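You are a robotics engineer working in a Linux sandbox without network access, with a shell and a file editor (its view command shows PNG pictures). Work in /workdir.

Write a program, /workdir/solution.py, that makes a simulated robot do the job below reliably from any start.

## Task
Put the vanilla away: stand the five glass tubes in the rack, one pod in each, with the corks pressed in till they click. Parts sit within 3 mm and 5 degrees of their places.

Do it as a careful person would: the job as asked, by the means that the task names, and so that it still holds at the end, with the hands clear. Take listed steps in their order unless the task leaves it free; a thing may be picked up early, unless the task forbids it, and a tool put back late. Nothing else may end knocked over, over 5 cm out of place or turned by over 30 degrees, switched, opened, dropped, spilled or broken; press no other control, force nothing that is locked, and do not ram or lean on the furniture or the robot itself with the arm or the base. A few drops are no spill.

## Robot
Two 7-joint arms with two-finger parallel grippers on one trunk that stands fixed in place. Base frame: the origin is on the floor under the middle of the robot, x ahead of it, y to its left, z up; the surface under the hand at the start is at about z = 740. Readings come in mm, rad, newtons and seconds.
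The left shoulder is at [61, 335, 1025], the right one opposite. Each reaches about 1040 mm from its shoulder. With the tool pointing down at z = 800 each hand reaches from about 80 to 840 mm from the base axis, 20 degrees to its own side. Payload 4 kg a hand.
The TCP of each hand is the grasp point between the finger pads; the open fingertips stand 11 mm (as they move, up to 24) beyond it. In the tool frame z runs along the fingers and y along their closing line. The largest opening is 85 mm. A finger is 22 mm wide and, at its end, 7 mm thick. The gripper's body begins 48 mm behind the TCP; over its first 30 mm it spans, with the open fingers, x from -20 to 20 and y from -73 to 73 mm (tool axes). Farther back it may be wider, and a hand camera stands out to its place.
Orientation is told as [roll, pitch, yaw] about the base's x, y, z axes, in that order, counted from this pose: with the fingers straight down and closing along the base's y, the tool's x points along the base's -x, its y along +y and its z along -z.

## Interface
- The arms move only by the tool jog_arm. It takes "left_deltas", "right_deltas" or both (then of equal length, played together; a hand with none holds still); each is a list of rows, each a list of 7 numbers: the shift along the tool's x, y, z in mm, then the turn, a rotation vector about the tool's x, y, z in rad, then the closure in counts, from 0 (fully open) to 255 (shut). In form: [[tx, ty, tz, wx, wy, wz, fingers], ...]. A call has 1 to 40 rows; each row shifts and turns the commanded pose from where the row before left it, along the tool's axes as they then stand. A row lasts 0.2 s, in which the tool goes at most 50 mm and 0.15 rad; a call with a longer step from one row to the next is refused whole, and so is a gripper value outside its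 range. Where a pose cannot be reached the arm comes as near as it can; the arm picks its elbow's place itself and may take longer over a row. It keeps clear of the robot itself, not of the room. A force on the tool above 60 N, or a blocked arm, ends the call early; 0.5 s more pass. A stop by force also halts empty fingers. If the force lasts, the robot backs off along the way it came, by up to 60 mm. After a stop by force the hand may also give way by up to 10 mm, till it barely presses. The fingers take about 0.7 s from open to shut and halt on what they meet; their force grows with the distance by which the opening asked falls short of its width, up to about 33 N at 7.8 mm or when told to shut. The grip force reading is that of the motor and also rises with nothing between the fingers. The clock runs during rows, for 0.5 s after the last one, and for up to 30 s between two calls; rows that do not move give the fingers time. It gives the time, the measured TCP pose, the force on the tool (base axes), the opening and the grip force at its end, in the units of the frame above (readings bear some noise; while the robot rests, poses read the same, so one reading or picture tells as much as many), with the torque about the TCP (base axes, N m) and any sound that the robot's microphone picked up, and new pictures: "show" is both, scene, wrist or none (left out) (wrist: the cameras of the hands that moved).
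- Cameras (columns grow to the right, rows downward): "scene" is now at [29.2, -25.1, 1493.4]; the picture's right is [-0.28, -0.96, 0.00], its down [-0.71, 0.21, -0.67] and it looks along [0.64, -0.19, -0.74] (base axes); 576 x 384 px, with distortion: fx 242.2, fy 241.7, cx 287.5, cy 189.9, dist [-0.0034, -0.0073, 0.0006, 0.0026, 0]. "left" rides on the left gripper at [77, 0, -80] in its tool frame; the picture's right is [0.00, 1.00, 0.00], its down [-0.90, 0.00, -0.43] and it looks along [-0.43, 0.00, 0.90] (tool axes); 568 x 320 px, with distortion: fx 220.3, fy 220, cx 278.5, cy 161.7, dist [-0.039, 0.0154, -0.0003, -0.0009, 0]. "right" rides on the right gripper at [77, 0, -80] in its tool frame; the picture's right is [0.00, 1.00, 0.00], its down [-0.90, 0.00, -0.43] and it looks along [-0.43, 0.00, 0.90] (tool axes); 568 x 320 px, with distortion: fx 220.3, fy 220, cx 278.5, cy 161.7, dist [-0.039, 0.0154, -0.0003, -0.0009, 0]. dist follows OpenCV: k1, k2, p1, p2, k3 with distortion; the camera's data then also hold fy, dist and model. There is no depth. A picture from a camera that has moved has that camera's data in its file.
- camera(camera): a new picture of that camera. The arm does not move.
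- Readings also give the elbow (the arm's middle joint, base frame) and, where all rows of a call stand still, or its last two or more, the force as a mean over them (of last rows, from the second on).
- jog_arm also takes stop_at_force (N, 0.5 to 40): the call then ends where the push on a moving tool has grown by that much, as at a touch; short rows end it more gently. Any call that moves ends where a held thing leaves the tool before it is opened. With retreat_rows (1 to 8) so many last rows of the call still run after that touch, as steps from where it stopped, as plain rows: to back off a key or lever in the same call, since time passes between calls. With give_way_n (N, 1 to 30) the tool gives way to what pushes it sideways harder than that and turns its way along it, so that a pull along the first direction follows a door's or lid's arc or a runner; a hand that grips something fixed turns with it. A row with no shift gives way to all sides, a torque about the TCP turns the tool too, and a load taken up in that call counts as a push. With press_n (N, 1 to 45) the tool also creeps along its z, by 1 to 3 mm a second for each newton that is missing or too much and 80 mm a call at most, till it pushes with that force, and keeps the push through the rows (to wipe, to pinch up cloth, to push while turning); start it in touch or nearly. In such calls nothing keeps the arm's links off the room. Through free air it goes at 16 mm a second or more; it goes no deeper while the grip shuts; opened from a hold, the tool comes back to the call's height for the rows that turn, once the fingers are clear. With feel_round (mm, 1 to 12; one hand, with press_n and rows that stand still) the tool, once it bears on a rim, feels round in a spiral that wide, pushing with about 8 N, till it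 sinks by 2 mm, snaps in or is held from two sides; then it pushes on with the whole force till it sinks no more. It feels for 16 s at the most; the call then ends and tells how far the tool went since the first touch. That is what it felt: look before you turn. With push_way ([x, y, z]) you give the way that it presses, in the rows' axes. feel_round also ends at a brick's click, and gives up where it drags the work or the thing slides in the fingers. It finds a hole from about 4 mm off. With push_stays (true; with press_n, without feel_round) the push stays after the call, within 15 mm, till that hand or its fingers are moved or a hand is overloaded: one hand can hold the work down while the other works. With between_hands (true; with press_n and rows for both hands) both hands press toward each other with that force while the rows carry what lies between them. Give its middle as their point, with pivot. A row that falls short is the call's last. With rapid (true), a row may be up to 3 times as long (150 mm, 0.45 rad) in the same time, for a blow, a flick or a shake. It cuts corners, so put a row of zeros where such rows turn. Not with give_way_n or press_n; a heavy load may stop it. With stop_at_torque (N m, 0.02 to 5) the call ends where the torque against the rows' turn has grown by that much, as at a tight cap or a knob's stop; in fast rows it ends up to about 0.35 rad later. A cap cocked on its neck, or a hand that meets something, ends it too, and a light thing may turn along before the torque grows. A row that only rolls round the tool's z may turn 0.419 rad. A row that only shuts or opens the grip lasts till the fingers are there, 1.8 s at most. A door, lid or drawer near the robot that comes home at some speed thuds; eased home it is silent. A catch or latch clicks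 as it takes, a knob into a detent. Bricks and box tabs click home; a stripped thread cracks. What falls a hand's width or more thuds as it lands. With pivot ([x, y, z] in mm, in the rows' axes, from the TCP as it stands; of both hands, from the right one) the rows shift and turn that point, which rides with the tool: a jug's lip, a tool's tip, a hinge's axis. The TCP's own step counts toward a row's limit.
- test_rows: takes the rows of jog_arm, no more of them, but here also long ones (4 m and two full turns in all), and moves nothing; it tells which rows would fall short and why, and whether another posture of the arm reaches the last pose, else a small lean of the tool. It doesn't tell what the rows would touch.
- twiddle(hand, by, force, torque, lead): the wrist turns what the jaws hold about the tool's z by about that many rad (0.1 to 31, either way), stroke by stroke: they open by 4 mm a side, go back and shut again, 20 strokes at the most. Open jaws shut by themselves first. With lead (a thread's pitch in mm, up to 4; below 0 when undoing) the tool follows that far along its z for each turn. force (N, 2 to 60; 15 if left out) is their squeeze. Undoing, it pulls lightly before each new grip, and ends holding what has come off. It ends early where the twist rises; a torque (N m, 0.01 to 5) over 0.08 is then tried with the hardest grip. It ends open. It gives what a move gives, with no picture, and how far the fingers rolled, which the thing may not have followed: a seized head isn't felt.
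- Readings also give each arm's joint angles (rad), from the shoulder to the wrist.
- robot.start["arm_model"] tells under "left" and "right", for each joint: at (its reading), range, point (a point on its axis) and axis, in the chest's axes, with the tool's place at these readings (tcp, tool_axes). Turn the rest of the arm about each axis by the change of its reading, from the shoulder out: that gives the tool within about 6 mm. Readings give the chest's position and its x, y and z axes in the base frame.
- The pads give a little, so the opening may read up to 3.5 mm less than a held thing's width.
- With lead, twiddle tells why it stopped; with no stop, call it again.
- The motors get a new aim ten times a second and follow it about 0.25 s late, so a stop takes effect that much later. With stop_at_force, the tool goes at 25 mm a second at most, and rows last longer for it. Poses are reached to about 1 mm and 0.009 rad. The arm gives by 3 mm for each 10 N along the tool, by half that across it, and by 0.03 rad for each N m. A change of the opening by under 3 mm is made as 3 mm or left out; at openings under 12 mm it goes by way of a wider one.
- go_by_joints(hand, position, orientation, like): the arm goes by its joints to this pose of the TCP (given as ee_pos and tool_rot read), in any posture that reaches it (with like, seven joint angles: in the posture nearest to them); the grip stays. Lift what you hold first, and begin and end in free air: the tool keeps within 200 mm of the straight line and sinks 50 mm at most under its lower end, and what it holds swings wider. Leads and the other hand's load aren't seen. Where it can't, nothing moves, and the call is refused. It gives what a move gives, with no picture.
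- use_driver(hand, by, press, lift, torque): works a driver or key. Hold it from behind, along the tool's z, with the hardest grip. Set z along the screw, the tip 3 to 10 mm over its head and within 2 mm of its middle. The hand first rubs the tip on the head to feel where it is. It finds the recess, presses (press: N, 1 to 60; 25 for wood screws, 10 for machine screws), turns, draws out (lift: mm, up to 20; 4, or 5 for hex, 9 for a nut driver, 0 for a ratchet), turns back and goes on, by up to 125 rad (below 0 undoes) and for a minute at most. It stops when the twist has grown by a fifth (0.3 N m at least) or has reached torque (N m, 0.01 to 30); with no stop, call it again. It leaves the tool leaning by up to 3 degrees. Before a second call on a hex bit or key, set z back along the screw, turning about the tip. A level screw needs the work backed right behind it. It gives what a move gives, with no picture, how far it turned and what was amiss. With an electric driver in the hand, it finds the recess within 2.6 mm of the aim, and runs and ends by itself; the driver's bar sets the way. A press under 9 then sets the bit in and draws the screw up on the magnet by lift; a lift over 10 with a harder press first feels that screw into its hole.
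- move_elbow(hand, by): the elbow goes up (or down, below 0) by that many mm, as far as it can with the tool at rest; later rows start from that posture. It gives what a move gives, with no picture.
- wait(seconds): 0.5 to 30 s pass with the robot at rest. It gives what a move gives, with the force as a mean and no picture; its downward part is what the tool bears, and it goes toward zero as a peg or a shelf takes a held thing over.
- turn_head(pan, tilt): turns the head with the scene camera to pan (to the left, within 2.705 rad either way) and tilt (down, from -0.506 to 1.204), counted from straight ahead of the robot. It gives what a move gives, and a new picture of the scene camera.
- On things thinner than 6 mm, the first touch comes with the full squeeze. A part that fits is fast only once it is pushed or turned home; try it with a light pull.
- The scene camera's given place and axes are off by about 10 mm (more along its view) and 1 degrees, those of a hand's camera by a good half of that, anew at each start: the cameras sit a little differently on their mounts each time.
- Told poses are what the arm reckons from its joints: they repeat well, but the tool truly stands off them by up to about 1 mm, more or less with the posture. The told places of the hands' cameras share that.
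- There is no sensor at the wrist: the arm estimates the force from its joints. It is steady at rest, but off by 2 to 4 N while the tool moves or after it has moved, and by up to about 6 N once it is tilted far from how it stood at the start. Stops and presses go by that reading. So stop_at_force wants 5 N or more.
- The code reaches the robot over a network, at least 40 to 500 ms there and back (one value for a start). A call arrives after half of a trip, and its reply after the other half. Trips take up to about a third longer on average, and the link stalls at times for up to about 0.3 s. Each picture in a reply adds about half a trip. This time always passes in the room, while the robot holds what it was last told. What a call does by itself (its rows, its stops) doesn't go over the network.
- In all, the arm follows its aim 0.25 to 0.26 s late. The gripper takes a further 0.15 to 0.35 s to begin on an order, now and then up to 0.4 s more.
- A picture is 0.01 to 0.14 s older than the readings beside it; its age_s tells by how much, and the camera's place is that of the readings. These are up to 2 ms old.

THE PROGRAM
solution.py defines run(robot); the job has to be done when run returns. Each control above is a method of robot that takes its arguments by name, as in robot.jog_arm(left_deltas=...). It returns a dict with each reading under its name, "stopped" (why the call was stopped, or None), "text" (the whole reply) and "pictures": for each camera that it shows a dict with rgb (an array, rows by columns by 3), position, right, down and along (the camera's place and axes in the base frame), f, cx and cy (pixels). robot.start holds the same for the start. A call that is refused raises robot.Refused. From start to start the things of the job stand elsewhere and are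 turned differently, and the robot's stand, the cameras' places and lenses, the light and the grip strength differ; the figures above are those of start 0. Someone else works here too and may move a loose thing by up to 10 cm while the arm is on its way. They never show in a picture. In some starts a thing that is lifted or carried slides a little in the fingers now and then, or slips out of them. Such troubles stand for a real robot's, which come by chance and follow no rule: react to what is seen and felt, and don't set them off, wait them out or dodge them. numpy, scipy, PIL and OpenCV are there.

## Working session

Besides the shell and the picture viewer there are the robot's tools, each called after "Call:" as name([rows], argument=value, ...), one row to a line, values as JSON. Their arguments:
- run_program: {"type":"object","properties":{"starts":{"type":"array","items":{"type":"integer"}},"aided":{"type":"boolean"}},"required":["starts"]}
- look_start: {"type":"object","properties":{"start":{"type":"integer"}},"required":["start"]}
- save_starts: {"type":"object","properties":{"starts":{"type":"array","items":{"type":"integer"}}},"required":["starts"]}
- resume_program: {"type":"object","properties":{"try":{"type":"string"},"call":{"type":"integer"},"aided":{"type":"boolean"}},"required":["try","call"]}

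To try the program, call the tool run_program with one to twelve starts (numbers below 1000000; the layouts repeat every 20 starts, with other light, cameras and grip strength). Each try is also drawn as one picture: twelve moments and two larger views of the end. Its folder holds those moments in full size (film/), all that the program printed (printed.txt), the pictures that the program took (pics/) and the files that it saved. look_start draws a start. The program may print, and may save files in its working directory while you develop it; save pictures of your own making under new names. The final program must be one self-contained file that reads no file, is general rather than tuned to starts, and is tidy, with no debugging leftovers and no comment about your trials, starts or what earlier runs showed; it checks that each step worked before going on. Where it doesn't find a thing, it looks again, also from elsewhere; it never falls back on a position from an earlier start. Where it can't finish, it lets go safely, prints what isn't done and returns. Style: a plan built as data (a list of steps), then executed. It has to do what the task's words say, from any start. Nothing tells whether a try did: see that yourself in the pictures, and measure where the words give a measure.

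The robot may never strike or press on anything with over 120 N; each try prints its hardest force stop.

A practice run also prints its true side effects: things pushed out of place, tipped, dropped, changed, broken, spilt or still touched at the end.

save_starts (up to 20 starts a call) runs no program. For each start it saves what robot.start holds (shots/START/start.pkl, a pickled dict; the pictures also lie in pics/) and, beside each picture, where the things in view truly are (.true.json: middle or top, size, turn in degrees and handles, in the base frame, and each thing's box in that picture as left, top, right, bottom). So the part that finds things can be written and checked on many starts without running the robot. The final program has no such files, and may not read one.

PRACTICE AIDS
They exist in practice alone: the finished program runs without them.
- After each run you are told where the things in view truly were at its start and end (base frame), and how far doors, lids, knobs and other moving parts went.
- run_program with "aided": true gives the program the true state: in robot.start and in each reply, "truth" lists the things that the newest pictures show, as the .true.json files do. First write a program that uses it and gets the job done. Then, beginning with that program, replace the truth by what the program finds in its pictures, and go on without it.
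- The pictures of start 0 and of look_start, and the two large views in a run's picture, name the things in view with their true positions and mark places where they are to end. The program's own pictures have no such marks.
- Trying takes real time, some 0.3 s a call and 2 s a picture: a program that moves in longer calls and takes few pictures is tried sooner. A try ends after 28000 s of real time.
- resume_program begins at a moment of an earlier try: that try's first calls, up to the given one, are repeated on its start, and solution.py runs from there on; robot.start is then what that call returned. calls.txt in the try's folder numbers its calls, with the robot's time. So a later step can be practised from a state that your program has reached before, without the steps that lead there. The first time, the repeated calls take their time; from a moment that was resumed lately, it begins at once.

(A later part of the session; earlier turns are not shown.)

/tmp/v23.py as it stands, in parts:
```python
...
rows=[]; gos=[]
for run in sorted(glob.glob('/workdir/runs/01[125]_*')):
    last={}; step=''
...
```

Call:
run_program(starts=[87,94,92,95,99,81,80,83,90,97,98,84], aided=true)

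```text
start 87: the program ran to its end; ended at 1075 s after 610 calls; force stops 0; side effects: none; picture: runs/022_start87/film.png
truly, at the start (base frame, mm): tube rack middle [550.0, 49.0, 784.0], turned -104.0 degrees; glass tube middle [571.0, 473.0, 766.0], turned -94.0 degrees; whole vanilla pod middle [598.0, -150.0, 764.0], turned -90.0 degrees; glass tube middle [567.0, 417.0, 766.0], turned -94.0 degrees; whole vanilla pod middle [598.0, -198.0, 764.0], turned -90.0 degrees; glass tube middle [563.0, 361.0, 766.0], turned -94.0 degrees; whole vanilla pod middle [598.0, -246.0, 764.0], turned -90.0 degrees; glass tube middle [558.0, 305.0, 766.0], turned -94.0 degrees; whole vanilla pod middle [598.0, -294.0, 764.0], turned -90.0 degrees; glass tube middle [554.0, 250.0, 766.0], turned -94.0 degrees; whole vanilla pod middle [598.0, -342.0, 764.0], turned -90.0 degrees; cork stopper middle [433.0, -87.0, 753.0], turned -6.0 degrees; cork stopper middle [463.0, -413.0, 753.0], turned 157.0 degrees; cork stopper middle [417.0, 37.0, 753.0], turned -123.0 degrees; cork stopper middle [539.0, -409.0, 753.0], turned -27.0 degrees; cork stopper middle [386.0, -229.0, 753.0], turned 14.0 degrees
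truly, at the end (base frame, mm): tube rack middle [550.0, 49.0, 784.0], turned -104.0 degrees; glass tube middle [574.0, 142.0, 838.0], turned -148.0 degrees; whole vanilla pod middle [573.0, 137.0, 829.0], turned -59.0 degrees; glass tube middle [562.0, 95.0, 838.0], turned -151.0 degrees; whole vanilla pod middle [527.0, -50.0, 829.0], turned -96.0 degrees; glass tube middle [550.0, 50.0, 838.0], turned -147.0 degrees; whole vanilla pod middle [541.0, 2.0, 828.0], turned -52.0 degrees; glass tube middle [539.0, 2.0, 838.0], turned -158.0 degrees; whole vanilla pod middle [567.0, 95.0, 829.0], turned -55.0 degrees; glass tube middle [527.0, -45.0, 838.0], turned -149.0 degrees; whole vanilla pod middle [549.0, 45.0, 829.0], turned -58.0 degrees; cork stopper middle [527.0, -45.0, 920.0], turned -35.0 degrees; cork stopper middle [550.0, 50.0, 920.0], turned -173.0 degrees; cork stopper middle [539.0, 2.0, 920.0], turned 177.0 degrees; cork stopper middle [562.0, 95.0, 920.0], turned 4.0 degrees; cork stopper middle [574.0, 142.0, 920.0], turned 44.0 degrees
All five tubes are filled and corked.
calls 610 time 1075.1 cpu 107

start 94: the program ran to its end; ended at 996 s after 624 calls; force stops 0; side effects: none; picture: runs/022_start94/film.png
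truly, at the start (base frame, mm): tube rack middle [604.0, 116.0, 784.0], turned -90.0 degrees; glass tube middle [632.0, 538.0, 766.0], turned -96.0 degrees; whole vanilla pod middle [676.0, -92.0, 764.0], turned -92.0 degrees; glass tube middle [626.0, 482.0, 766.0], turned -96.0 degrees; whole vanilla pod middle [674.0, -140.0, 764.0], turned -92.0 degrees; glass tube middle [621.0, 427.0, 766.0], turned -96.0 degrees; whole vanilla pod middle [672.0, -188.0, 764.0], turned -92.0 degrees; glass tube middle [615.0, 371.0, 766.0], turned -96.0 degrees; whole vanilla pod middle [671.0, -236.0, 764.0], turned -92.0 degrees; glass tube middle [609.0, 315.0, 766.0], turned -96.0 degrees; whole vanilla pod middle [669.0, -284.0, 764.0], turned -92.0 degrees; cork stopper middle [457.0, 3.0, 753.0], turned 122.0 degrees; cork stopper middle [705.0, 106.0, 753.0], turned 102.0 degrees; cork stopper middle [415.0, -230.0, 753.0], turned 70.0 degrees; cork stopper middle [456.0, 68.0, 753.0], turned -106.0 degrees; cork stopper middle [488.0, -117.0, 753.0], turned -79.0 degrees
truly, at the end (base frame, mm): tube rack middle [605.0, 116.0, 784.0], turned -90.0 degrees; glass tube middle [605.0, 212.0, 838.0], turned -136.0 degrees; whole vanilla pod middle [607.0, 18.0, 828.0], turned -49.0 degrees; glass tube middle [605.0, 117.0, 838.0], turned -134.0 degrees; whole vanilla pod middle [605.0, 112.0, 829.0], turned -44.0 degrees; glass tube middle [605.0, 68.0, 838.0], turned -133.0 degrees; whole vanilla pod middle [604.0, 64.0, 829.0], turned -42.0 degrees; glass tube middle [604.0, 164.0, 838.0], turned -140.0 degrees; whole vanilla pod middle [605.0, 208.0, 829.0], turned -47.0 degrees; glass tube middle [605.0, 20.0, 838.0], turned -139.0 degrees; whole vanilla pod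 middle [605.0, 160.0, 829.0], turned -47.0 degrees; cork stopper middle [605.0, 68.0, 920.0], turned 78.0 degrees; cork stopper middle [605.0, 117.0, 920.0], turned 86.0 degrees; cork stopper middle [605.0, 212.0, 920.0], turned 144.0 degrees; cork stopper middle [604.0, 164.0, 920.0], turned -150.0 degrees; cork stopper middle [605.0, 20.0, 920.0], turned -33.0 degrees
All five tubes are filled and corked.
calls 624 time 996.3 cpu 110

start 92: the program ran to its end; ended at 904 s after 587 calls; force stops 0; side effects: none; picture: runs/022_start92/film.png
truly, at the start (base frame, mm): tube rack middle [540.0, -37.0, 784.0], turned -93.0 degrees; glass tube middle [618.0, 388.0, 766.0], turned -102.0 degrees; whole vanilla pod middle [604.0, -256.0, 764.0], turned -77.0 degrees; glass tube middle [607.0, 333.0, 766.0], turned -102.0 degrees; whole vanilla pod middle [615.0, -303.0, 764.0], turned -77.0 degrees; glass tube middle [595.0, 278.0, 766.0], turned -102.0 degrees; whole vanilla pod middle [625.0, -349.0, 764.0], turned -77.0 degrees; glass tube middle [583.0, 223.0, 766.0], turned -102.0 degrees; whole vanilla pod middle [636.0, -396.0, 764.0], turned -77.0 degrees; glass tube middle [572.0, 169.0, 766.0], turned -102.0 degrees; whole vanilla pod middle [647.0, -443.0, 764.0], turned -77.0 degrees; cork stopper middle [476.0, -363.0, 763.0], turned -116.0 degrees; cork stopper middle [655.0, -111.0, 753.0], turned -93.0 degrees; cork stopper middle [426.0, -302.0, 753.0], turned 37.0 degrees; cork stopper middle [486.0, -308.0, 763.0], turned -19.0 degrees; cork stopper middle [549.0, -517.0, 753.0], turned -151.0 degrees
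truly, at the end (base frame, mm): tube rack middle [540.0, -37.0, 784.0], turned -93.0 degrees; glass tube middle [537.0, -86.0, 838.0], turned -138.0 degrees; whole vanilla pod middle [536.0, -135.0, 829.0], turned -38.0 degrees; glass tube middle [534.0, -133.0, 838.0], turned -139.0 degrees; whole vanilla pod middle [538.0, -90.0, 829.0], turned -38.0 degrees; glass tube middle [543.0, 11.0, 838.0], turned -134.0 degrees; whole vanilla pod middle [539.0, -41.0, 829.0], turned -107.0 degrees; glass tube middle [544.0, 59.0, 838.0], turned -139.0 degrees; whole vanilla pod middle [540.0, 8.0, 829.0], turned -68.0 degrees; glass tube middle [540.0, -38.0, 838.0], turned -141.0 degrees; whole vanilla pod middle [544.0, 55.0, 829.0], turned -47.0 degrees; cork stopper middle [534.0, -133.0, 920.0], turned -74.0 degrees; cork stopper middle [545.0, 59.0, 920.0], turned -52.0 degrees; cork stopper middle [540.0, -38.0, 920.0], turned 78.0 degrees; cork stopper middle [537.0, -86.0, 920.0], turned 24.0 degrees; cork stopper middle [543.0, 11.0, 920.0], turned 162.0 degrees
   heard thud at call 358 put a pod in tube 2 insert
All five tubes are filled and corked.
calls 587 time 903.7 cpu 108

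start 95: the program ran to its end; ended at 949 s after 616 calls; force stops 0; side effects: none; picture: runs/022_start95/film.png
truly, at the start (base frame, mm): tube rack middle [626.0, -101.0, 784.0], turned -86.0 degrees; glass tube middle [611.0, 323.0, 766.0], turned -87.0 degrees; whole vanilla pod middle [658.0, -302.0, 764.0], turned -90.0 degrees; glass tube middle [613.0, 268.0, 766.0], turned -87.0 degrees; whole vanilla pod middle [658.0, -350.0, 764.0], turned -90.0 degrees; glass tube middle [616.0, 212.0, 766.0], turned -87.0 degrees; whole vanilla pod middle [659.0, -398.0, 764.0], turned -90.0 degrees; glass tube middle [618.0, 156.0, 766.0], turned -87.0 degrees; whole vanilla pod middle [659.0, -446.0, 764.0], turned -90.0 degrees; glass tube middle [621.0, 100.0, 766.0], turned -87.0 degrees; whole vanilla pod middle [659.0, -494.0, 764.0], turned -90.0 degrees; cork stopper middle [498.0, -448.0, 763.0], turned -89.0 degrees; cork stopper middle [508.0, -178.0, 753.0], turned -1.0 degrees; cork stopper middle [488.0, -239.0, 753.0], turned -58.0 degrees; cork stopper middle [460.0, -155.0, 753.0], turned -114.0 degrees; cork stopper middle [454.0, -385.0, 753.0], turned 44.0 degrees
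truly, at the end (base frame, mm): tube rack middle [626.0, -101.0, 784.0], turned -86.0 degrees; glass tube middle [623.0, -53.0, 838.0], turned -123.0 degrees; whole vanilla pod middle [630.0, -152.0, 829.0], turned -61.0 degrees; glass tube middle [618.0, -5.0, 838.0], turned -132.0 degrees; whole vanilla pod middle [626.0, -57.0, 829.0], turned -43.0 degrees; glass tube middle [630.0, -149.0, 838.0], turned -140.0 degrees; whole vanilla pod middle [628.0, -104.0, 829.0], turned -49.0 degrees; glass tube middle [634.0, -197.0, 838.0], turned -134.0 degrees; whole vanilla pod middle [634.0, -201.0, 829.0], turned -44.0 degrees; glass tube middle [626.0, -101.0, 838.0], turned -135.0 degrees; whole vanilla pod middle [617.0, -8.0, 829.0], turned -62.0 degrees; cork stopper middle [634.0, -197.0, 920.0], turned -41.0 degrees; cork stopper middle [623.0, -53.0, 920.0], turned 48.0 degrees; cork stopper middle [618.0, -5.0, 920.0], turned -69.0 degrees; cork stopper middle [626.0, -101.0, 920.0], turned -67.0 degrees; cork stopper middle [630.0, -149.0, 920.0], turned 91.0 degrees
   [call 489] set a cork in tube 2: the cork met something 9 mm above its place
All five tubes are filled and corked.
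calls 616 time 949.4 cpu 111

start 99: the program ran to its end; ended at 911 s after 632 calls; force stops 0; side effects: none; picture: runs/022_start99/film.png
truly, at the start (base frame, mm): tube rack middle [553.0, -94.0, 784.0], turned -85.0 degrees; glass tube middle [556.0, 317.0, 766.0], turned -94.0 degrees; whole vanilla pod middle [598.0, -300.0, 764.0], turned -90.0 degrees; glass tube middle [552.0, 262.0, 766.0], turned -94.0 degrees; whole vanilla pod middle [598.0, -348.0, 764.0], turned -90.0 degrees; glass tube middle [548.0, 206.0, 766.0], turned -94.0 degrees; whole vanilla pod middle [598.0, -396.0, 764.0], turned -90.0 degrees; glass tube middle [544.0, 150.0, 766.0], turned -94.0 degrees; whole vanilla pod middle [598.0, -444.0, 764.0], turned -90.0 degrees; glass tube middle [540.0, 94.0, 766.0], turned -94.0 degrees; whole vanilla pod middle [598.0, -492.0, 764.0], turned -90.0 degrees; cork stopper middle [642.0, -44.0, 753.0], turned -15.0 degrees; cork stopper middle [688.0, -251.0, 753.0], turned -150.0 degrees; cork stopper middle [665.0, -159.0, 753.0], turned -33.0 degrees; cork stopper middle [536.0, -546.0, 753.0], turned 45.0 degrees; cork stopper middle [432.0, -244.0, 753.0], turned -94.0 degrees
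truly, at the end (base frame, mm): tube rack middle [553.0, -94.0, 784.0], turned -85.0 degrees; glass tube middle [562.0, -190.0, 838.0], turned -133.0 degrees; whole vanilla pod middle [558.0, -147.0, 829.0], turned -40.0 degrees; glass tube middle [545.0, 2.0, 838.0], turned -140.0 degrees; whole vanilla pod middle [564.0, -192.0, 829.0], turned -57.0 degrees; glass tube middle [557.0, -143.0, 838.0], turned -128.0 degrees; whole vanilla pod middle [553.0, -51.0, 829.0], turned -22.0 degrees; glass tube middle [553.0, -94.0, 838.0], turned -131.0 degrees; whole vanilla pod middle [554.0, -99.0, 829.0], turned -40.0 degrees; glass tube middle [550.0, -47.0, 838.0], turned -103.0 degrees; whole vanilla pod middle [549.0, -1.0, 829.0], turned -51.0 degrees; cork stopper middle [562.0, -190.0, 920.0], turned 5.0 degrees; cork stopper middle [545.0, 2.0, 920.0], turned 150.0 degrees; cork stopper middle [550.0, -47.0, 920.0], turned 15.0 degrees; cork stopper middle [553.0, -94.0, 920.0], turned 5.0 degrees; cork stopper middle [557.0, -143.0, 920.0], turned 17.0 degrees
All five tubes are filled and corked.
calls 632 time 910.8 cpu 113

start 81: the program ran to its end; ended at 1243 s after 734 calls; force stops 0; side effects: none; picture: runs/022_start81/film.png
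truly, at the start (base frame, mm): tube rack middle [567.0, 25.0, 784.0], turned -83.0 degrees; glass tube middle [561.0, 436.0, 766.0], turned -92.0 degrees; whole vanilla pod middle [617.0, -194.0, 764.0], turned -96.0 degrees; glass tube middle [559.0, 380.0, 766.0], turned -92.0 degrees; whole vanilla pod middle [611.0, -242.0, 764.0], turned -96.0 degrees; glass tube middle [557.0, 324.0, 766.0], turned -92.0 degrees; whole vanilla pod middle [606.0, -290.0, 764.0], turned -96.0 degrees; glass tube middle [554.0, 268.0, 766.0], turned -92.0 degrees; whole vanilla pod middle [601.0, -337.0, 764.0], turned -96.0 degrees; glass tube middle [552.0, 213.0, 766.0], turned -92.0 degrees; whole vanilla pod middle [596.0, -385.0, 764.0], turned -96.0 degrees; cork stopper middle [376.0, -254.0, 753.0], turned -56.0 degrees; cork stopper middle [466.0, -57.0, 753.0], turned -5.0 degrees; cork stopper middle [558.0, -481.0, 753.0], turned 4.0 degrees; cork stopper middle [610.0, -485.0, 753.0], turned 25.0 degrees; cork stopper middle [439.0, -475.0, 753.0], turned -161.0 degrees
truly, at the end (base frame, mm): tube rack middle [567.0, 25.0, 784.0], turned -83.0 degrees; glass tube middle [560.0, 73.0, 838.0], turned -137.0 degrees; whole vanilla pod middle [564.0, 70.0, 829.0], turned -38.0 degrees; glass tube middle [579.0, -70.0, 838.0], turned -125.0 degrees; whole vanilla pod middle [583.0, -73.0, 829.0], turned -39.0 degrees; glass tube middle [567.0, 25.0, 838.0], turned -127.0 degrees; whole vanilla pod middle [573.0, -26.0, 829.0], turned -37.0 degrees; glass tube middle [555.0, 121.0, 838.0], turned -137.0 degrees; whole vanilla pod middle [566.0, 21.0, 829.0], turned -37.0 degrees; glass tube middle [573.0, -23.0, 838.0], turned -116.0 degrees; whole vanilla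 pod middle [559.0, 122.0, 829.0], turned -39.0 degrees; cork stopper middle [579.0, -70.0, 920.0], turned 26.0 degrees; cork stopper middle [573.0, -23.0, 920.0], turned 48.0 degrees; cork stopper middle [567.0, 25.0, 920.0], turned 57.0 degrees; cork stopper middle [560.0, 73.0, 920.0], turned 57.0 degrees; cork stopper middle [555.0, 121.0, 920.0], turned -139.0 degrees
   [call 445] set a cork in tube 2: the cork is not where it was seen
   [call 599] set a cork in tube 4: the cork has been moved
All five tubes are filled and corked.
calls 734 time 1242.8 cpu 160

start 80: the program ran to its end; ended at 1148 s after 626 calls; force stops 0; side effects: none; picture: runs/022_start80/film.png
truly, at the start (base frame, mm): tube rack middle [603.0, -55.0, 784.0], turned -84.0 degrees; glass tube middle [656.0, 382.0, 766.0], turned -97.0 degrees; whole vanilla pod middle [652.0, -252.0, 764.0], turned -91.0 degrees; glass tube middle [649.0, 326.0, 766.0], turned -97.0 degrees; whole vanilla pod middle [651.0, -300.0, 764.0], turned -91.0 degrees; glass tube middle [642.0, 271.0, 766.0], turned -97.0 degrees; whole vanilla pod middle [651.0, -348.0, 764.0], turned -91.0 degrees; glass tube middle [634.0, 215.0, 766.0], turned -97.0 degrees; whole vanilla pod middle [651.0, -396.0, 764.0], turned -91.0 degrees; glass tube middle [627.0, 160.0, 766.0], turned -97.0 degrees; whole vanilla pod middle [650.0, -444.0, 764.0], turned -91.0 degrees; cork stopper middle [472.0, -213.0, 753.0], turned -22.0 degrees; cork stopper middle [427.0, -360.0, 753.0], turned 18.0 degrees; cork stopper middle [653.0, -523.0, 753.0], turned 52.0 degrees; cork stopper middle [482.0, -162.0, 753.0], turned -1.0 degrees; cork stopper middle [448.0, -276.0, 753.0], turned 121.0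 degrees
truly, at the end (base frame, mm): tube rack middle [603.0, -55.0, 784.0], turned -84.0 degrees; glass tube middle [598.0, -7.0, 838.0], turned -127.0 degrees; whole vanilla pod middle [609.0, -108.0, 829.0], turned -48.0 degrees; glass tube middle [593.0, 42.0, 838.0], turned -137.0 degrees; whole vanilla pod middle [593.0, 37.0, 829.0], turned -42.0 degrees; glass tube middle [603.0, -55.0, 838.0], turned -129.0 degrees; whole vanilla pod middle [614.0, -154.0, 829.0], turned -43.0 degrees; glass tube middle [609.0, -103.0, 838.0], turned -138.0 degrees; whole vanilla pod middle [607.0, -58.0, 829.0], turned -39.0 degrees; glass tube middle [614.0, -151.0, 838.0], turned -132.0 degrees; whole vanilla pod middle [598.0, -12.0, 829.0], turned -36.0 degrees; cork stopper middle [614.0, -151.0, 920.0], turned 60.0 degrees; cork stopper middle [598.0, -7.0, 920.0], turned 63.0 degrees; cork stopper middle [593.0, 42.0, 920.0], turned 106.0 degrees; cork stopper middle [609.0, -103.0, 920.0], turned 50.0 degrees; cork stopper middle [603.0, -55.0, 920.0], turned 173.0 degrees
   [call 492] set a cork in tube 2: the cork met something 9 mm above its place
All five tubes are filled and corked.
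calls 626 time 1147.3 cpu 112

start 83: the program ran to its end; ended at 862 s after 614 calls; force stops 0; side effects: none; picture: runs/022_start83/film.png
truly, at the start (base frame, mm): tube rack middle [594.0, -46.0, 784.0], turned -94.0 degrees; glass tube middle [597.0, 377.0, 766.0], turned -84.0 degrees; whole vanilla pod middle [675.0, -240.0, 764.0], turned -87.0 degrees; glass tube middle [603.0, 321.0, 766.0], turned -84.0 degrees; whole vanilla pod middle [678.0, -288.0, 764.0], turned -87.0 degrees; glass tube middle [609.0, 266.0, 766.0], turned -84.0 degrees; whole vanilla pod middle [680.0, -336.0, 764.0], turned -87.0 degrees; glass tube middle [615.0, 210.0, 766.0], turned -84.0 degrees; whole vanilla pod middle [683.0, -384.0, 764.0], turned -87.0 degrees; glass tube middle [621.0, 154.0, 766.0], turned -84.0 degrees; whole vanilla pod middle [686.0, -432.0, 764.0], turned -87.0 degrees; cork stopper middle [499.0, -381.0, 753.0], turned -143.0 degrees; cork stopper middle [483.0, -101.0, 753.0], turned -119.0 degrees; cork stopper middle [640.0, -510.0, 753.0], turned 128.0 degrees; cork stopper middle [720.0, -119.0, 753.0], turned -95.0 degrees; cork stopper middle [433.0, -209.0, 753.0], turned -144.0 degrees
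truly, at the end (base frame, mm): tube rack middle [594.0, -46.0, 784.0], turned -94.0 degrees; glass tube middle [591.0, -93.0, 838.0], turned -150.0 degrees; whole vanilla pod middle [590.0, -98.0, 829.0], turned -57.0 degrees; glass tube middle [587.0, -141.0, 838.0], turned -140.0 degrees; whole vanilla pod middle [602.0, 4.0, 829.0], turned -39.0 degrees; glass tube middle [594.0, -46.0, 838.0], turned -137.0 degrees; whole vanilla pod middle [601.0, 46.0, 829.0], turned -51.0 degrees; glass tube middle [598.0, 2.0, 838.0], turned -127.0 degrees; whole vanilla pod middle [593.0, -50.0, 829.0], turned -52.0 degrees; glass tube middle [602.0, 50.0, 838.0], turned -139.0 degrees; whole vanilla pod middle [586.0, -145.0, 829.0], turned -51.0 degrees; cork stopper middle [587.0, -141.0, 920.0], turned -105.0 degrees; cork stopper middle [591.0, -93.0, 920.0], turned -80.0 degrees; cork stopper middle [594.0, -46.0, 920.0], turned 168.0 degrees; cork stopper middle [598.0, 2.0, 920.0], turned -56.0 degrees; cork stopper middle [602.0, 50.0, 920.0], turned -106.0 degrees
All five tubes are filled and corked.
calls 614 time 861.5 cpu 111

start 90: the program ran to its end; ended at 974 s after 588 calls; force stops 0; side effects: none; picture: runs/022_start90/film.png
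truly, at the start (base frame, mm): tube rack middle [540.0, -54.0, 784.0], turned -89.0 degrees; glass tube middle [561.0, 380.0, 766.0], turned -81.0 degrees; whole vanilla pod middle [604.0, -247.0, 764.0], turned -91.0 degrees; glass tube middle [570.0, 324.0, 766.0], turned -81.0 degrees; whole vanilla pod middle [604.0, -295.0, 764.0], turned -91.0 degrees; glass tube middle [579.0, 269.0, 766.0], turned -81.0 degrees; whole vanilla pod middle [603.0, -343.0, 764.0], turned -91.0 degrees; glass tube middle [588.0, 214.0, 766.0], turned -81.0 degrees; whole vanilla pod middle [602.0, -391.0, 764.0], turned -91.0 degrees; glass tube middle [597.0, 159.0, 766.0], turned -81.0 degrees; whole vanilla pod middle [602.0, -439.0, 764.0], turned -91.0 degrees; cork stopper middle [496.0, -336.0, 763.0], turned -38.0 degrees; cork stopper middle [628.0, -163.0, 753.0], turned -97.0 degrees; cork stopper middle [422.0, -332.0, 753.0], turned -81.0 degrees; cork stopper middle [436.0, -174.0, 753.0], turned -21.0 degrees; cork stopper middle [423.0, -513.0, 753.0], turned 23.0 degrees
truly, at the end (base frame, mm): tube rack middle [540.0, -54.0, 784.0], turned -89.0 degrees; glass tube middle [540.0, -54.0, 838.0], turned -134.0 degrees; whole vanilla pod middle [541.0, -154.0, 829.0], turned -36.0 degrees; glass tube middle [540.0, -6.0, 838.0], turned -144.0 degrees; whole vanilla pod middle [540.0, -57.0, 829.0], turned -102.0 degrees; glass tube middle [538.0, 42.0, 838.0], turned -144.0 degrees; whole vanilla pod middle [543.0, -9.0, 829.0], turned -106.0 degrees; glass tube middle [540.0, -149.0, 838.0], turned -138.0 degrees; whole vanilla pod middle [538.0, 37.0, 829.0], turned -47.0 degrees; glass tube middle [540.0, -103.0, 838.0], turned -142.0 degrees; whole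 vanilla pod middle [545.0, -101.0, 829.0], turned -40.0 degrees; cork stopper middle [540.0, -149.0, 920.0], turned 7.0 degrees; cork stopper middle [538.0, 42.0, 920.0], turned -82.0 degrees; cork stopper middle [540.0, -103.0, 920.0], turned -35.0 degrees; cork stopper middle [540.0, -6.0, 920.0], turned 45.0 degrees; cork stopper middle [540.0, -54.0, 920.0], turned 68.0 degrees
All five tubes are filled and corked.
calls 588 time 974.2 cpu 112

start 97: the program ran to its end; ended at 1124 s after 640 calls; force stops 0; side effects: none; picture: runs/022_start97/film.png
truly, at the start (base frame, mm): tube rack middle [547.0, -53.0, 784.0], turned -87.0 degrees; glass tube middle [602.0, 379.0, 766.0], turned -95.0 degrees; whole vanilla pod middle [598.0, -250.0, 764.0], turned -90.0 degrees; glass tube middle [597.0, 323.0, 766.0], turned -95.0 degrees; whole vanilla pod middle [598.0, -298.0, 764.0], turned -90.0 degrees; glass tube middle [592.0, 267.0, 766.0], turned -95.0 degrees; whole vanilla pod middle [598.0, -346.0, 764.0], turned -90.0 degrees; glass tube middle [587.0, 211.0, 766.0], turned -95.0 degrees; whole vanilla pod middle [598.0, -394.0, 764.0], turned -90.0 degrees; glass tube middle [581.0, 156.0, 766.0], turned -95.0 degrees; whole vanilla pod middle [598.0, -442.0, 764.0], turned -90.0 degrees; cork stopper middle [498.0, -391.0, 763.0], turned -134.0 degrees; cork stopper middle [438.0, -117.0, 753.0], turned 77.0 degrees; cork stopper middle [738.0, -415.0, 753.0], turned -89.0 degrees; cork stopper middle [474.0, -498.0, 753.0], turned -135.0 degrees; cork stopper middle [366.0, -436.0, 753.0], turned -153.0 degrees
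truly, at the end (base frame, mm): tube rack middle [547.0, -53.0, 784.0], turned -87.0 degrees; glass tube middle [544.0, -5.0, 838.0], turned -136.0 degrees; whole vanilla pod middle [553.0, -150.0, 829.0], turned -32.0 degrees; glass tube middle [546.0, -53.0, 838.0], turned -136.0 degrees; whole vanilla pod middle [545.0, 40.0, 829.0], turned -42.0 degrees; glass tube middle [542.0, 43.0, 838.0], turned -143.0 degrees; whole vanilla pod middle [546.0, -6.0, 828.0], turned -31.0 degrees; glass tube middle [550.0, -102.0, 838.0], turned -132.0 degrees; whole vanilla pod middle [546.0, -57.0, 829.0], turned -44.0 degrees; glass tube middle [551.0, -148.0, 838.0], turned -141.0 degrees; whole vanilla pod middle [552.0, -102.0, 828.0], turned -34.0 degrees; cork stopper middle [551.0, -148.0, 920.0], turned -86.0 degrees; cork stopper middle [544.0, -5.0, 920.0], turned 125.0 degrees; cork stopper middle [550.0, -102.0, 920.0], turned 17.0 degrees; cork stopper middle [546.0, -53.0, 920.0], turned -177.0 degrees; cork stopper middle [542.0, 42.0, 920.0], turned -137.0 degrees
   [call 471] set a cork in tube 2: the cork had to be set down to be taken anew
All five tubes are filled and corked.
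calls 640 time 1124.1 cpu 114

start 98: the program ran to its end; ended at 1126 s after 690 calls; force stops 0; side effects: none; picture: runs/022_start98/film.png
truly, at the start (base frame, mm): tube rack middle [593.0, 66.0, 784.0], turned -90.0 degrees; glass tube middle [673.0, 486.0, 766.0], turned -106.0 degrees; whole vanilla pod middle [648.0, -150.0, 764.0], turned -90.0 degrees; glass tube middle [658.0, 432.0, 766.0], turned -106.0 degrees; whole vanilla pod middle [648.0, -198.0, 764.0], turned -90.0 degrees; glass tube middle [643.0, 378.0, 766.0], turned -106.0 degrees; whole vanilla pod middle [648.0, -246.0, 764.0], turned -90.0 degrees; glass tube middle [628.0, 324.0, 766.0], turned -106.0 degrees; whole vanilla pod middle [648.0, -294.0, 764.0], turned -90.0 degrees; glass tube middle [613.0, 270.0, 766.0], turned -106.0 degrees; whole vanilla pod middle [648.0, -342.0, 764.0], turned -90.0 degrees; cork stopper middle [505.0, 174.0, 753.0], turned -64.0 degrees; cork stopper middle [652.0, -410.0, 753.0], turned 43.0 degrees; cork stopper middle [450.0, -115.0, 753.0], turned -123.0 degrees; cork stopper middle [548.0, -328.0, 763.0], turned 178.0 degrees; cork stopper middle [494.0, -416.0, 753.0], turned 93.0 degrees
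truly, at the end (base frame, mm): tube rack middle [593.0, 66.0, 784.0], turned -90.0 degrees; glass tube middle [592.0, 162.0, 838.0], turned -134.0 degrees; whole vanilla pod middle [592.0, 14.0, 829.0], turned -44.0 degrees; glass tube middle [592.0, 66.0, 838.0], turned -134.0 degrees; whole vanilla pod middle [594.0, -33.0, 829.0], turned -31.0 degrees; glass tube middle [592.0, 18.0, 838.0], turned -136.0 degrees; whole vanilla pod middle [591.0, 110.0, 829.0], turned -46.0 degrees; glass tube middle [593.0, -30.0, 838.0], turned -140.0 degrees; whole vanilla pod middle [592.0, 159.0, 829.0], turned -44.0 degrees; glass tube middle [592.0, 114.0, 838.0], turned -135.0 degrees; whole vanilla pod middle [593.0, 62.0, 829.0], turned -44.0 degrees; cork stopper middle [592.0, 66.0, 920.0], turned -109.0 degrees; cork stopper middle [592.0, 18.0, 920.0], turned 88.0 degrees; cork stopper middle [592.0, 162.0, 920.0], turned -78.0 degrees; cork stopper middle [593.0, -30.0, 920.0], turned -137.0 degrees; cork stopper middle [592.0, 114.0, 920.0], turned 145.0 degrees
   [call 471] set a cork in tube 2: the cork has been moved
All five tubes are filled and corked.
calls 690 time 1126.1 cpu 135

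start 84: the program ran to its end; ended at 1068 s after 625 calls; force stops 0; side effects: none; picture: runs/022_start84/film.png
truly, at the start (base frame, mm): tube rack middle [612.0, 72.0, 784.0], turned -96.0 degrees; glass tube middle [608.0, 482.0, 766.0], turned -90.0 degrees; whole vanilla pod middle [685.0, -158.0, 764.0], turned -100.0 degrees; glass tube middle [608.0, 426.0, 766.0], turned -90.0 degrees; whole vanilla pod middle [678.0, -206.0, 764.0], turned -100.0 degrees; glass tube middle [608.0, 370.0, 766.0], turned -90.0 degrees; whole vanilla pod middle [670.0, -253.0, 764.0], turned -100.0 degrees; glass tube middle [608.0, 314.0, 766.0], turned -90.0 degrees; whole vanilla pod middle [662.0, -300.0, 764.0], turned -100.0 degrees; glass tube middle [608.0, 258.0, 766.0], turned -90.0 degrees; whole vanilla pod middle [654.0, -348.0, 764.0], turned -100.0 degrees; cork stopper middle [549.0, -300.0, 763.0], turned 115.0 degrees; cork stopper middle [428.0, -399.0, 753.0], turned -173.0 degrees; cork stopper middle [584.0, -389.0, 753.0], turned 153.0 degrees; cork stopper middle [450.0, 14.0, 753.0], turned -85.0 degrees; cork stopper middle [654.0, -104.0, 753.0], turned 4.0 degrees
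truly, at the end (base frame, mm): tube rack middle [612.0, 72.0, 784.0], turned -96.0 degrees; glass tube middle [622.0, 168.0, 838.0], turned -142.0 degrees; whole vanilla pod middle [600.0, -28.0, 829.0], turned -76.0 degrees; glass tube middle [607.0, 25.0, 838.0], turned -143.0 degrees; whole vanilla pod middle [607.0, 21.0, 829.0], turned -52.0 degrees; glass tube middle [602.0, -23.0, 838.0], turned -151.0 degrees; whole vanilla pod middle [616.0, 116.0, 829.0], turned -55.0 degrees; glass tube middle [617.0, 120.0, 838.0], turned -145.0 degrees; whole vanilla pod middle [622.0, 164.0, 829.0], turned -53.0 degrees; glass tube middle [612.0, 73.0, 838.0], turned -125.0 degrees; whole vanilla pod middle [613.0, 71.0, 828.0], turned -59.0 degrees; cork stopper middle [602.0, -23.0, 920.0], turned 155.0 degrees; cork stopper middle [617.0, 120.0, 920.0], turned -131.0 degrees; cork stopper middle [607.0, 25.0, 920.0], turned -78.0 degrees; cork stopper middle [612.0, 73.0, 920.0], turned -136.0 degrees; cork stopper middle [622.0, 168.0, 920.0], turned -62.0 degrees
All five tubes are filled and corked.
calls 625 time 1068.0 cpu 113
```

```bash
cd /workdir; cat /tmp/v23.py; sed 's/01\[125\]_/022_/' /tmp/v23.py > /tmp/v23b.py; python /tmp/v23b.py; grep -c REFUSED runs/022_*/log.txt; grep -h "blocked" runs/022_*/log.txt | head; for d in runs/022_*; do echo $d $(grep -c " ease " $d/log.txt) $(grep -A12 INJECT $d/log.txt | grep -E "INJECT|FEEL insert|PUSH" | tr '\n' ' ' | sed 's/FEEL insert cork drop 36.0//g; s/cork//g'); done
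```

```text
exec(open('/workdir/tools/lib.py').read())
import re,collections
rows=[]; gos=[]
for run in sorted(glob.glob('/workdir/runs/01[125]_*')):
    last={}; step=''
    for l in open(run+'/log.txt'):
        if l.startswith('STEP'): step=l[5:20]
        m=re.match(r'\s+(\d+) ([\d.]+) (\w+) (\w) (\w*) (\d+) (\[.*?\]) w ([\d.]+) F \[.*?\] (\[.*?\])',l)
        if not m: continue
        side={'l':'left','r':'right'}[m[4]]; q=np.array(eval(m[9])); t=float(m[2])
        _,_,e,w=arm_frames(side,q); rows.append((e[2],e[0],e[1],run[-11:],int(m[1]),m[5],step,q))
        if m[3]=='go_': gos.append((t-tl,np.abs(q-last[side]).max(),run[-11:],int(m[1]),m[5],last[side],q))
        last[side]=q; tl=t
rows.sort(key=lambda r:r[0]); seen=set()
for r in rows:
    if (r[3],r[6]) in seen: continue
    seen.add((r[3],r[6])); print('%.0f (%.0f %.0f)'%r[:3],*r[3:])
    if len(seen)>24: break
print(len(gos)); G=np.array([g[:2] for g in gos])
for lo in np.arange(0,5,.5):
    s=(G[:,1]>=lo)&(G[:,1]<lo+.5)
    if s.any(): print(lo,s.sum(),np.percentile(G[s,0],[0,25,50,75,100]))
1004 (273 693) 022_start94 256 insert stand a tube in [-1.04  1.62 -0.95  2.1   1.24 -0.62  0.62]
1008 (315 665) 022_start84 249 insert stand a tube in [-0.92  1.61 -0.96  1.99  1.37 -0.61  0.44]
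1017 (470 426) 022_start97 212 insert stand a tube in [-0.23  1.59 -0.68  2.44  0.71 -1.68  1.06]
1030 (280 689) 022_start87 221 lineup stand a tube in [-1.02  1.56 -1.29  2.12  1.4  -0.26  0.3 ]
1030 (478 376) 022_start92 139 insert stand a tube in [-0.11  1.56 -0.76  2.32  0.63 -1.56  1.  ]
1034 (156 -740) 022_start83 424 ease set a cork in t [-1.34  1.55 -1.82  2.08  0.41  0.62 -0.21]
1034 (479 368) 022_start90 164 insert stand a tube in [-0.09  1.55 -0.69  2.38  0.62 -1.71  0.99]
1046 (473 409) 022_start81 172 insert stand a tube in [-0.19  1.52 -0.59  2.44  0.67 -1.8   0.94]
1051 (353 631) 022_start98 254 insert stand a tube in [-0.8   1.51 -0.76  2.17  1.09 -0.96  0.69]
1063 (475 393) 022_start80 225 insert stand a tube in [-0.15  1.48 -0.74  2.15  0.53 -1.48  0.84]
1080 (365 -615) 022_start99 352 insert put a pod in tu [-0.75  1.44 -0.96  2.31  0.86 -0.88  0.89]
1084 (371 -608) 022_start92 357 insert put a pod in tu [-0.73  1.43 -0.94  2.35  0.86 -0.9   0.89]
1084 (256 -698) 022_start95 407 lineup put a pod in tu [-1.08  1.43 -1.47  2.05  0.94 -0.19  0.58]
1084 (371 -608) 022_start97 371 insert put a pod in tu [-0.73  1.43 -0.93  2.35  0.82 -0.97  0.93]
1092 (470 260) 022_start99 222 insert stand a tube in [ 0.17  1.41 -0.48  2.39  0.43 -1.96  0.69]
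1097 (475 330) 022_start95 227 insert stand a tube in [ 0.    1.4  -0.66  2.02  0.45 -1.45  0.68]
1105 (371 -603) 022_start80 387 insert put a pod in tu [-0.72  1.38 -0.93  2.12  1.03 -0.8   0.61]
1113 (465 256) 022_start83 131 insert stand a tube in [ 0.18  1.36 -0.6   1.94  0.45 -1.39  0.57]
1134 (248 -691) 022_start90 386 lineup put a pod in tu [-1.09  1.31 -1.38  2.28  0.91 -0.36  0.58]
1134 (450 -446) 022_start94 103 calibrate find the rack a [-0.29  1.31 -1.29  2.2   2.7   0.89 -1.66]
1138 (465 -350) 022_start84 571 take set a cork in t [-0.05  1.3  -0.46  0.37 -0.07  1.46 -1.62]
1142 (382 -575) 022_start83 411 insert put a pod in tu [-0.65  1.29 -0.74  2.33  0.83 -1.2   0.76]
1150 (405 -537) 022_start81 390 insert put a pod in tu [-0.54  1.27 -0.75  2.21  0.95 -1.05  0.59]
1162 (262 673) 022_start84 273 witness put a pod in tu [-1.04  1.24 -1.74  1.7   1.02  1.02  1.89]
1162 (458 -322) 022_start99 591 take set a cork in t [ 0.02  1.24 -0.6   0.35  0.57  1.6   1.34]
421
0.0 181 [1.1 1.9 2.  2.2 2.9]
0.5 218 [2.  2.3 2.4 2.6 5.4]
1.0 10 [3.4 3.5 3.7 4.1 5. ]
1.5 8 [4.7  5.35 5.45 5.52 5.6 ]
2.0 4 [ 6.4   6.4   6.45  8.02 12.6 ]
runs/022_start80/log.txt:0
runs/022_start81/log.txt:9
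runs/022_start83/log.txt:5
runs/022_start84/log.txt:0
runs/022_start87/log.txt:15
runs/022_start90/log.txt:0
runs/022_start92/log.txt:0
runs/022_start94/log.txt:0
runs/022_start95/log.txt:0
runs/022_start97/log.txt:0
runs/022_start98/log.txt:4
runs/022_start99/log.txt:5
runs/022_start80 55 INJECT [2.1 2.8 0. ] left 14.2 PUSH 9 sank 0.2 PUSH 2 sank 0.6 INJECT [ 3. -1.9 0. ] left 14.6 PUSH 9 sank 0.0 PUSH 2 sank 10.2
runs/022_start81 104
runs/022_start83 50 INJECT [-1.4 3.2 0. ] left 14.6 PUSH 9 sank 0.1 PUSH 2 sank 10.4 INJECT [3.1 1.6 0. ] left 13.3 PUSH 9 sank 0.2 PUSH 2 sank 10.0
runs/022_start84 51 INJECT [-3.4 -0.8 0. ] left 13.7 PUSH 9 sank 10.5 INJECT [-1.1 3.3 0. ] left 13.9 PUSH 9 sank 10.0
runs/022_start87 55 INJECT [-3.4 -0.8 0. ] left 13.7 PUSH 9 sank 0.4 PUSH 2 sank 10.2 INJECT [-1.1 3.3 0. ] left 4.7
runs/022_start90 55 INJECT [ 3.1 -1.5 0. ] left 14.1 PUSH 9 sank 0.1 PUSH 2 sank 9.9 INJECT [-1.3 -3.2 0. ] left 14.6 PUSH 9 sank 0.1 PUSH 2 sank 9.0
runs/022_start92 50 INJECT [2.9 2. 0. ] left 13.9 PUSH 9 sank 0.3 PUSH 2 sank 10.3 INJECT [ 2.2 -2.8 0. ] left 14.1 PUSH 9 sank 0.1 PUSH 2 sank 10.4
runs/022_start94 68 INJECT [-3.4 -0.8 0. ] left 14.3 PUSH 9 sank 0.0 PUSH 2 sank 10.5 INJECT [-1.1 3.3 0. ] left 3.3
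runs/022_start95 62 INJECT [-0.2 3.5 0. ] left 14.0 PUSH 9 sank 0.2 PUSH 2 sank 0.9 INJECT [3.5 0.5 0. ] left 14.4 PUSH 9 sank 0.1 PUSH 2 sank 10.5
runs/022_start97 69 INJECT [-3. 1.9 0. ] left 3.9
runs/022_start98 75 INJECT [2.3 2.6 0. ] left 13.9 PUSH 9 sank 0.1 PUSH 2 sank 8.6
runs/022_start99 69 INJECT [-1.4 3.2 0. ] left 4.3 INJECT [3.1 1.6 0. ] left 14.1 PUSH 9 sank 0.2 PUSH 2 sank 10.2
```

```bash
cd /workdir && grep -B22 -A6 "HEARD thud" runs/022_start92/log.txt | cut -c1-200; echo; grep -B14 -A1 "TROUBLE" runs/022_start81/log.txt | cut -c1-190; grep -B8 -A1 "TROUBLE" runs/022_start98/log.txt | cut -c1-190
```

```text
  343 549.6 jog r closeon 4 [639.7, -297.6, 778.9] w 22.1 F [1.8, 0.0, 1.2] [-0.0, 0.92, -0.11, 1.32, 0.11, 0.92, 0.1]  
FEEL closeon  drop 28.0 left 0.1
  344 550.7 jog r closeon 2 [639.7, -297.5, 779.2] w 22.1 F [1.7, 0.1, 1.2] [-0.0, 0.92, -0.11, 1.32, 0.11, 0.92, 0.1]  
  345 551.6 jog r closeon 1 [639.7, -297.5, 779.1] w 22.1 F [1.8, 0.1, 1.2] [-0.0, 0.92, -0.11, 1.32, 0.11, 0.92, 0.1]  
  346 PIC closeon right
FIT check pod 0.63 [ 614.6 -303.4  764.9] tilt 90 err [-0.4 -0.4  0.4] 0.1deg foot [-0.5 -0.3  0.3] (tilt 90)
  347 553.3 jog r closeon 1 [639.7, -297.5, 779.1] w 7.6 F [1.8, 0.1, 1.2] [-0.0, 0.92, -0.11, 1.32, 0.11, 0.91, 0.1]  
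  348 554.4 jog r closeon 2 [639.6, -297.2, 828.7] w 7.6 F [-1.2, 1.3, 0.1] [-0.01, 0.85, -0.12, 1.28, 0.1, 1.02, 0.1]  
  349 560.7 jog r lineup 22 [531.0, -97.9, 1049.1] w 7.6 F [-2.8, 1.4, 2.1] [-0.8, 1.1, -1.18, 2.38, 0.65, -0.78, 0.7]  
  350 561.5 jog r lineup 1 [531.5, -98.2, 1032.4] w 7.6 F [-4.0, 1.8, 0.2] [-0.79, 1.14, -1.14, 2.38, 0.68, -0.81, 0.73]  
  351 562.6 jog l witness 2 [505.7, 57.5, 972.0] w 9.2 F [-1.2, -2.8, -0.3] [-0.35, 0.44, -0.91, 2.03, 0.08, 0.2, 2.03]  
  352 563.5 jog l witness 1 [505.5, 57.6, 972.0] w 9.2 F [-1.0, -2.6, -0.2] [-0.35, 0.44, -0.91, 2.03, 0.08, 0.2, 2.03]  
  353 PIC witness left
  354 564.6 jog r lineup 1 [531.5, -98.4, 1032.4] w 7.6 F [-3.5, 1.1, 0.3] [-0.79, 1.14, -1.14, 2.38, 0.68, -0.81, 0.73]  
  355 PIC lineup right
FIT follow_rack rack 0.46 [539.6 -37.6 740. ]  err [-0.4 -0.6] 0.0
RACK err [-0.3 -0.7] 0.0
FIT in_hand pod 0.45 [ 540.9  -86.3 1007.8] tilt 0 err [-0.1  0.7  0.8] 1.0deg foot [0.2 1.9 0.8] (tilt 1)
HELD pod kept prior err [-0.7 -0.3  0. ] 0.9deg foot [-0.2  0.6  0. ] (tilt 1)
  356 566.2 jog r lineup 2 [531.5, -98.4, 1032.4] w 7.6 F [-3.4, 1.2, 0.4] [-0.79, 1.14, -1.14, 2.38, 0.68, -0.81, 0.73]  
  357 571.3 jog r insert 11 [529.8, -98.3, 932.1] w 7.6 F [-2.9, 0.4, -0.1] [-0.73, 1.43, -0.94, 2.35, 0.86, -0.9, 0.89] stopped in row 11 (right hand): the force on the tool change 
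FEEL insert pod drop 105.3 left 5.0
  358 572.5 jog r insert 1 [530.0, -98.1, 933.0] w 18.0 F [-5.0, 2.9, 4.8] [-0.73, 1.42, -0.94, 2.35, 0.85, -0.9, 0.89]  HEARD thud
  359 573.6 jog r insert 2 [496.9, -142.2, 942.6] w 18.0 F [-2.7, 0.3, 2.3] [-0.9, 1.4, -0.92, 2.44, 0.96, -0.85, 0.86]  
  360 574.5 jog l witness 1 [505.6, 57.7, 972.0] w 9.2 F [-0.7, -2.8, -0.3] [-0.35, 0.44, -0.91, 2.03, 0.08, 0.2, 2.03]  
  361 575.4 jog l witness 1 [505.5, 57.7, 972.0] w 9.2 F [-0.7, -2.9, -0.3] [-0.35, 0.44, -0.91, 2.03, 0.08, 0.2, 2.03]  
  362 PIC witness left
DARK 0.54 err [-1.8  4.4 -0. ] 4.0deg foot [ 1.   8.1 -0.2] (tilt 4)
STEP put a pod in tube 1 cpu 91

  434 724.6 jog r press 1 [580.1, -69.0, 958.7] w 0.0 F [-2.4, -0.4, 21.7] [-0.16, 0.61, -0.8, 1.61, 0.39, 0.67, 0.21]  
  435 725.5 jog r press 1 [580.1, -69.4, 957.8] w 0.0 F [-3.7, -1.9, 23.9] [-0.16, 0.61, -0.8, 1.62, 0.39, 0.67, 0.21]  HEARD snap
  436 726.6 jog r press 2 [577.1, -72.4, 980.2] w 0.0 F [-1.3, 0.0, -0.9] [-0.18, 0.59, -0.83, 1.57, 0.36, 0.76, 0.23]  
STEP set a cork in tube 2 cpu 98
  437 729.4 jog r take 8 [421.2, -340.5, 907.3] w 38.9 F [1.0, 1.6, 2.2] [-0.51, 0.24, -0.55, 2.17, 0.23, 0.57, -0.2]  
  438 731.5 jog r ease 7 [421.2, -340.7, 1109.5] w 38.9 F [0.7, 1.2, -0.6] [-0.61, -0.03, -0.55, 1.7, -0.03, 1.26, 0.08]  
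  439 733.4 go_ r ease 0 [421.1, -340.3, 1109.6] w 38.9 F [1.7, 0.5, -0.6] [-0.54, 0.0, -0.62, 1.68, 0.14, 1.29, -0.12]  
  440 736.7 go_ r ease 0 [421.6, -341.2, 1109.8] w 38.9 F [0.6, 1.6, 1.1] [-1.13, 0.22, -1.55, 1.66, 0.5, 1.41, -0.5]  
  441 738.4 go_ r ease 0 [421.5, -340.9, 1109.8] w 38.9 F [0.5, 0.2, 0.9] [-1.43, 0.32, -1.76, 1.69, 0.39, 1.32, -0.37]  
  442 740.4 jog r ease 6 [421.8, -340.2, 907.9] w 38.9 F [-1.1, 1.9, 1.1] [-0.94, 0.43, -1.17, 2.16, 0.7, 0.71, -0.67]  
  443 741.3 jog r take 1 [421.6, -340.5, 867.6] w 38.9 F [0.1, 0.8, 1.4] [-0.8, 0.49, -1.02, 2.22, 0.86, 0.59, -0.82]  
  444 742.2 jog r take 1 [421.3, -340.2, 867.9] w 38.9 F [0.2, 0.5, 1.4] [-0.8, 0.49, -1.02, 2.23, 0.86, 0.59, -0.83]  
  445 PIC take right
FIT look_again cork 0.16 [ 440.4 -475.6  753.5] tilt 0 err [ 1.4 -0.6  0. ] 0.0deg foot [ 1.4 -0.6  0. ] (tilt 0)
TROUBLE Lost the cork is not where it was seen
  446 748.1 jog r witness 22 [514.9, -157.3, 971.7] w 9.9 F [-0.5, -0.8, 0.5] [-0.83, 0.87, -1.62, 2.13, 1.42, 0.67, 0.8]  
--
  590 998.0 jog r take 1 [607.7, -484.3, 844.1] w 39.3 F [-1.5, 3.0, -0.5] [-0.67, 0.78, -0.61, 1.57, 0.56, 0.75, -0.13]  
  591 PIC take right
FIT look_again cork 0.23 [ 610.  -485.6  753.2] tilt 0 err [ 0.  -0.6 -0.3] 0.0deg foot [ 0.  -0.6 -0.3] (tilt 0)
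FIT check cork 0.33 [ 609.9 -485.6  753.2] tilt 0 err [-0.1 -0.6 -0.3] 0.0deg foot [-0.1 -0.6 -0.3] (tilt 0)
  592 1000.7 jog r closeon 4 [606.2, -484.7, 801.3] w 39.3 F [-0.8, 1.5, 0.8] [-0.64, 0.84, -0.56, 1.6, 0.59, 0.65, -0.16]  
  593 1001.9 jog r closeon 2 [607.2, -485.8, 801.8] w 39.3 F [-0.4, 2.1, 0.2] [-0.64, 0.84, -0.56, 1.6, 0.59, 0.65, -0.16]  
  594 1003.0 jog r closeon 2 [607.2, -486.0, 800.6] w 39.3 F [-0.3, 2.0, 0.0] [-0.65, 0.85, -0.56, 1.6, 0.59, 0.65, -0.15]  
  595 1004.9 jog r closeon 4 [607.5, -485.7, 772.6] w 39.3 F [-0.3, 3.2, 0.8] [-0.63, 0.89, -0.52, 1.61, 0.61, 0.59, -0.17]  
FEEL closeon  drop 28.0 left 0.0
  596 1006.0 jog r closeon 2 [607.4, -485.7, 772.5] w 39.3 F [-0.2, 3.0, 0.7] [-0.63, 0.89, -0.52, 1.61, 0.61, 0.59, -0.18]  
  597 1007.0 jog r closeon 1 [607.4, -485.6, 772.4] w 39.3 F [-0.2, 3.1, 0.7] [-0.63, 0.89, -0.52, 1.61, 0.61, 0.59, -0.18]  
  598 PIC closeon right
FIT check cork 0.03 [ 609.2 -487.2  753.2] tilt 0 err [-93.8 -11.2  -0.3] 0.0deg foot [-93.8 -11.2  -0.3] (tilt 0)
  599 1008.5 jog r closeon 2 [606.3, -486.3, 822.8] w 39.3 F [-0.3, 1.4, -0.5] [-0.66, 0.81, -0.58, 1.59, 0.55, 0.7, -0.13]  
TROUBLE Lost the cork has been moved
  600 1012.0 jog l witness 13 [470.6, 186.4, 1001.0] w 9.9 F [2.7, 1.9, -0.7] [-1.09, 0.33, -1.57, 2.26, 1.02, 0.29, 0.79]  
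  466 748.7 jog l closeon 2 [501.9, 172.0, 802.3] w 39.1 F [0.4, 0.5, 0.2] [-0.09, 0.83, -0.85, 1.87, 1.11, 0.89, -1.91]  
  467 750.6 jog l closeon 4 [501.8, 171.6, 773.9] w 39.1 F [0.3, 0.2, 0.8] [-0.06, 0.88, -0.81, 1.89, 1.18, 0.85, -1.97]  
FEEL closeon  drop 28.0 left -0.4
  468 751.6 jog l closeon 2 [502.0, 172.0, 774.4] w 39.1 F [0.2, 0.3, 0.9] [-0.06, 0.88, -0.81, 1.89, 1.18, 0.85, -1.97]  
  469 752.5 jog l closeon 1 [502.0, 172.0, 774.4] w 39.1 F [0.3, 0.3, 0.8] [-0.06, 0.88, -0.81, 1.89, 1.18, 0.85, -1.97]  
  470 PIC closeon left
FIT check cork 0.01 [503.2 175.5 754.5] tilt 0 err [ 33.2 -39.5   1. ] 0.0deg foot [ 33.2 -39.5   1. ] (tilt 0)
  471 754.1 jog l closeon 2 [502.1, 171.9, 824.7] w 39.1 F [0.1, 0.9, -0.4] [-0.11, 0.8, -0.9, 1.86, 1.06, 0.94, -1.86]  
TROUBLE Lost the cork has been moved
  472 760.8 jog l witness 25 [518.5, 142.3, 971.3] w 9.9 F [1.3, -0.7, -1.7] [-0.73, 0.82, -1.59, 2.14, 1.55, 0.74, 0.5]  
```

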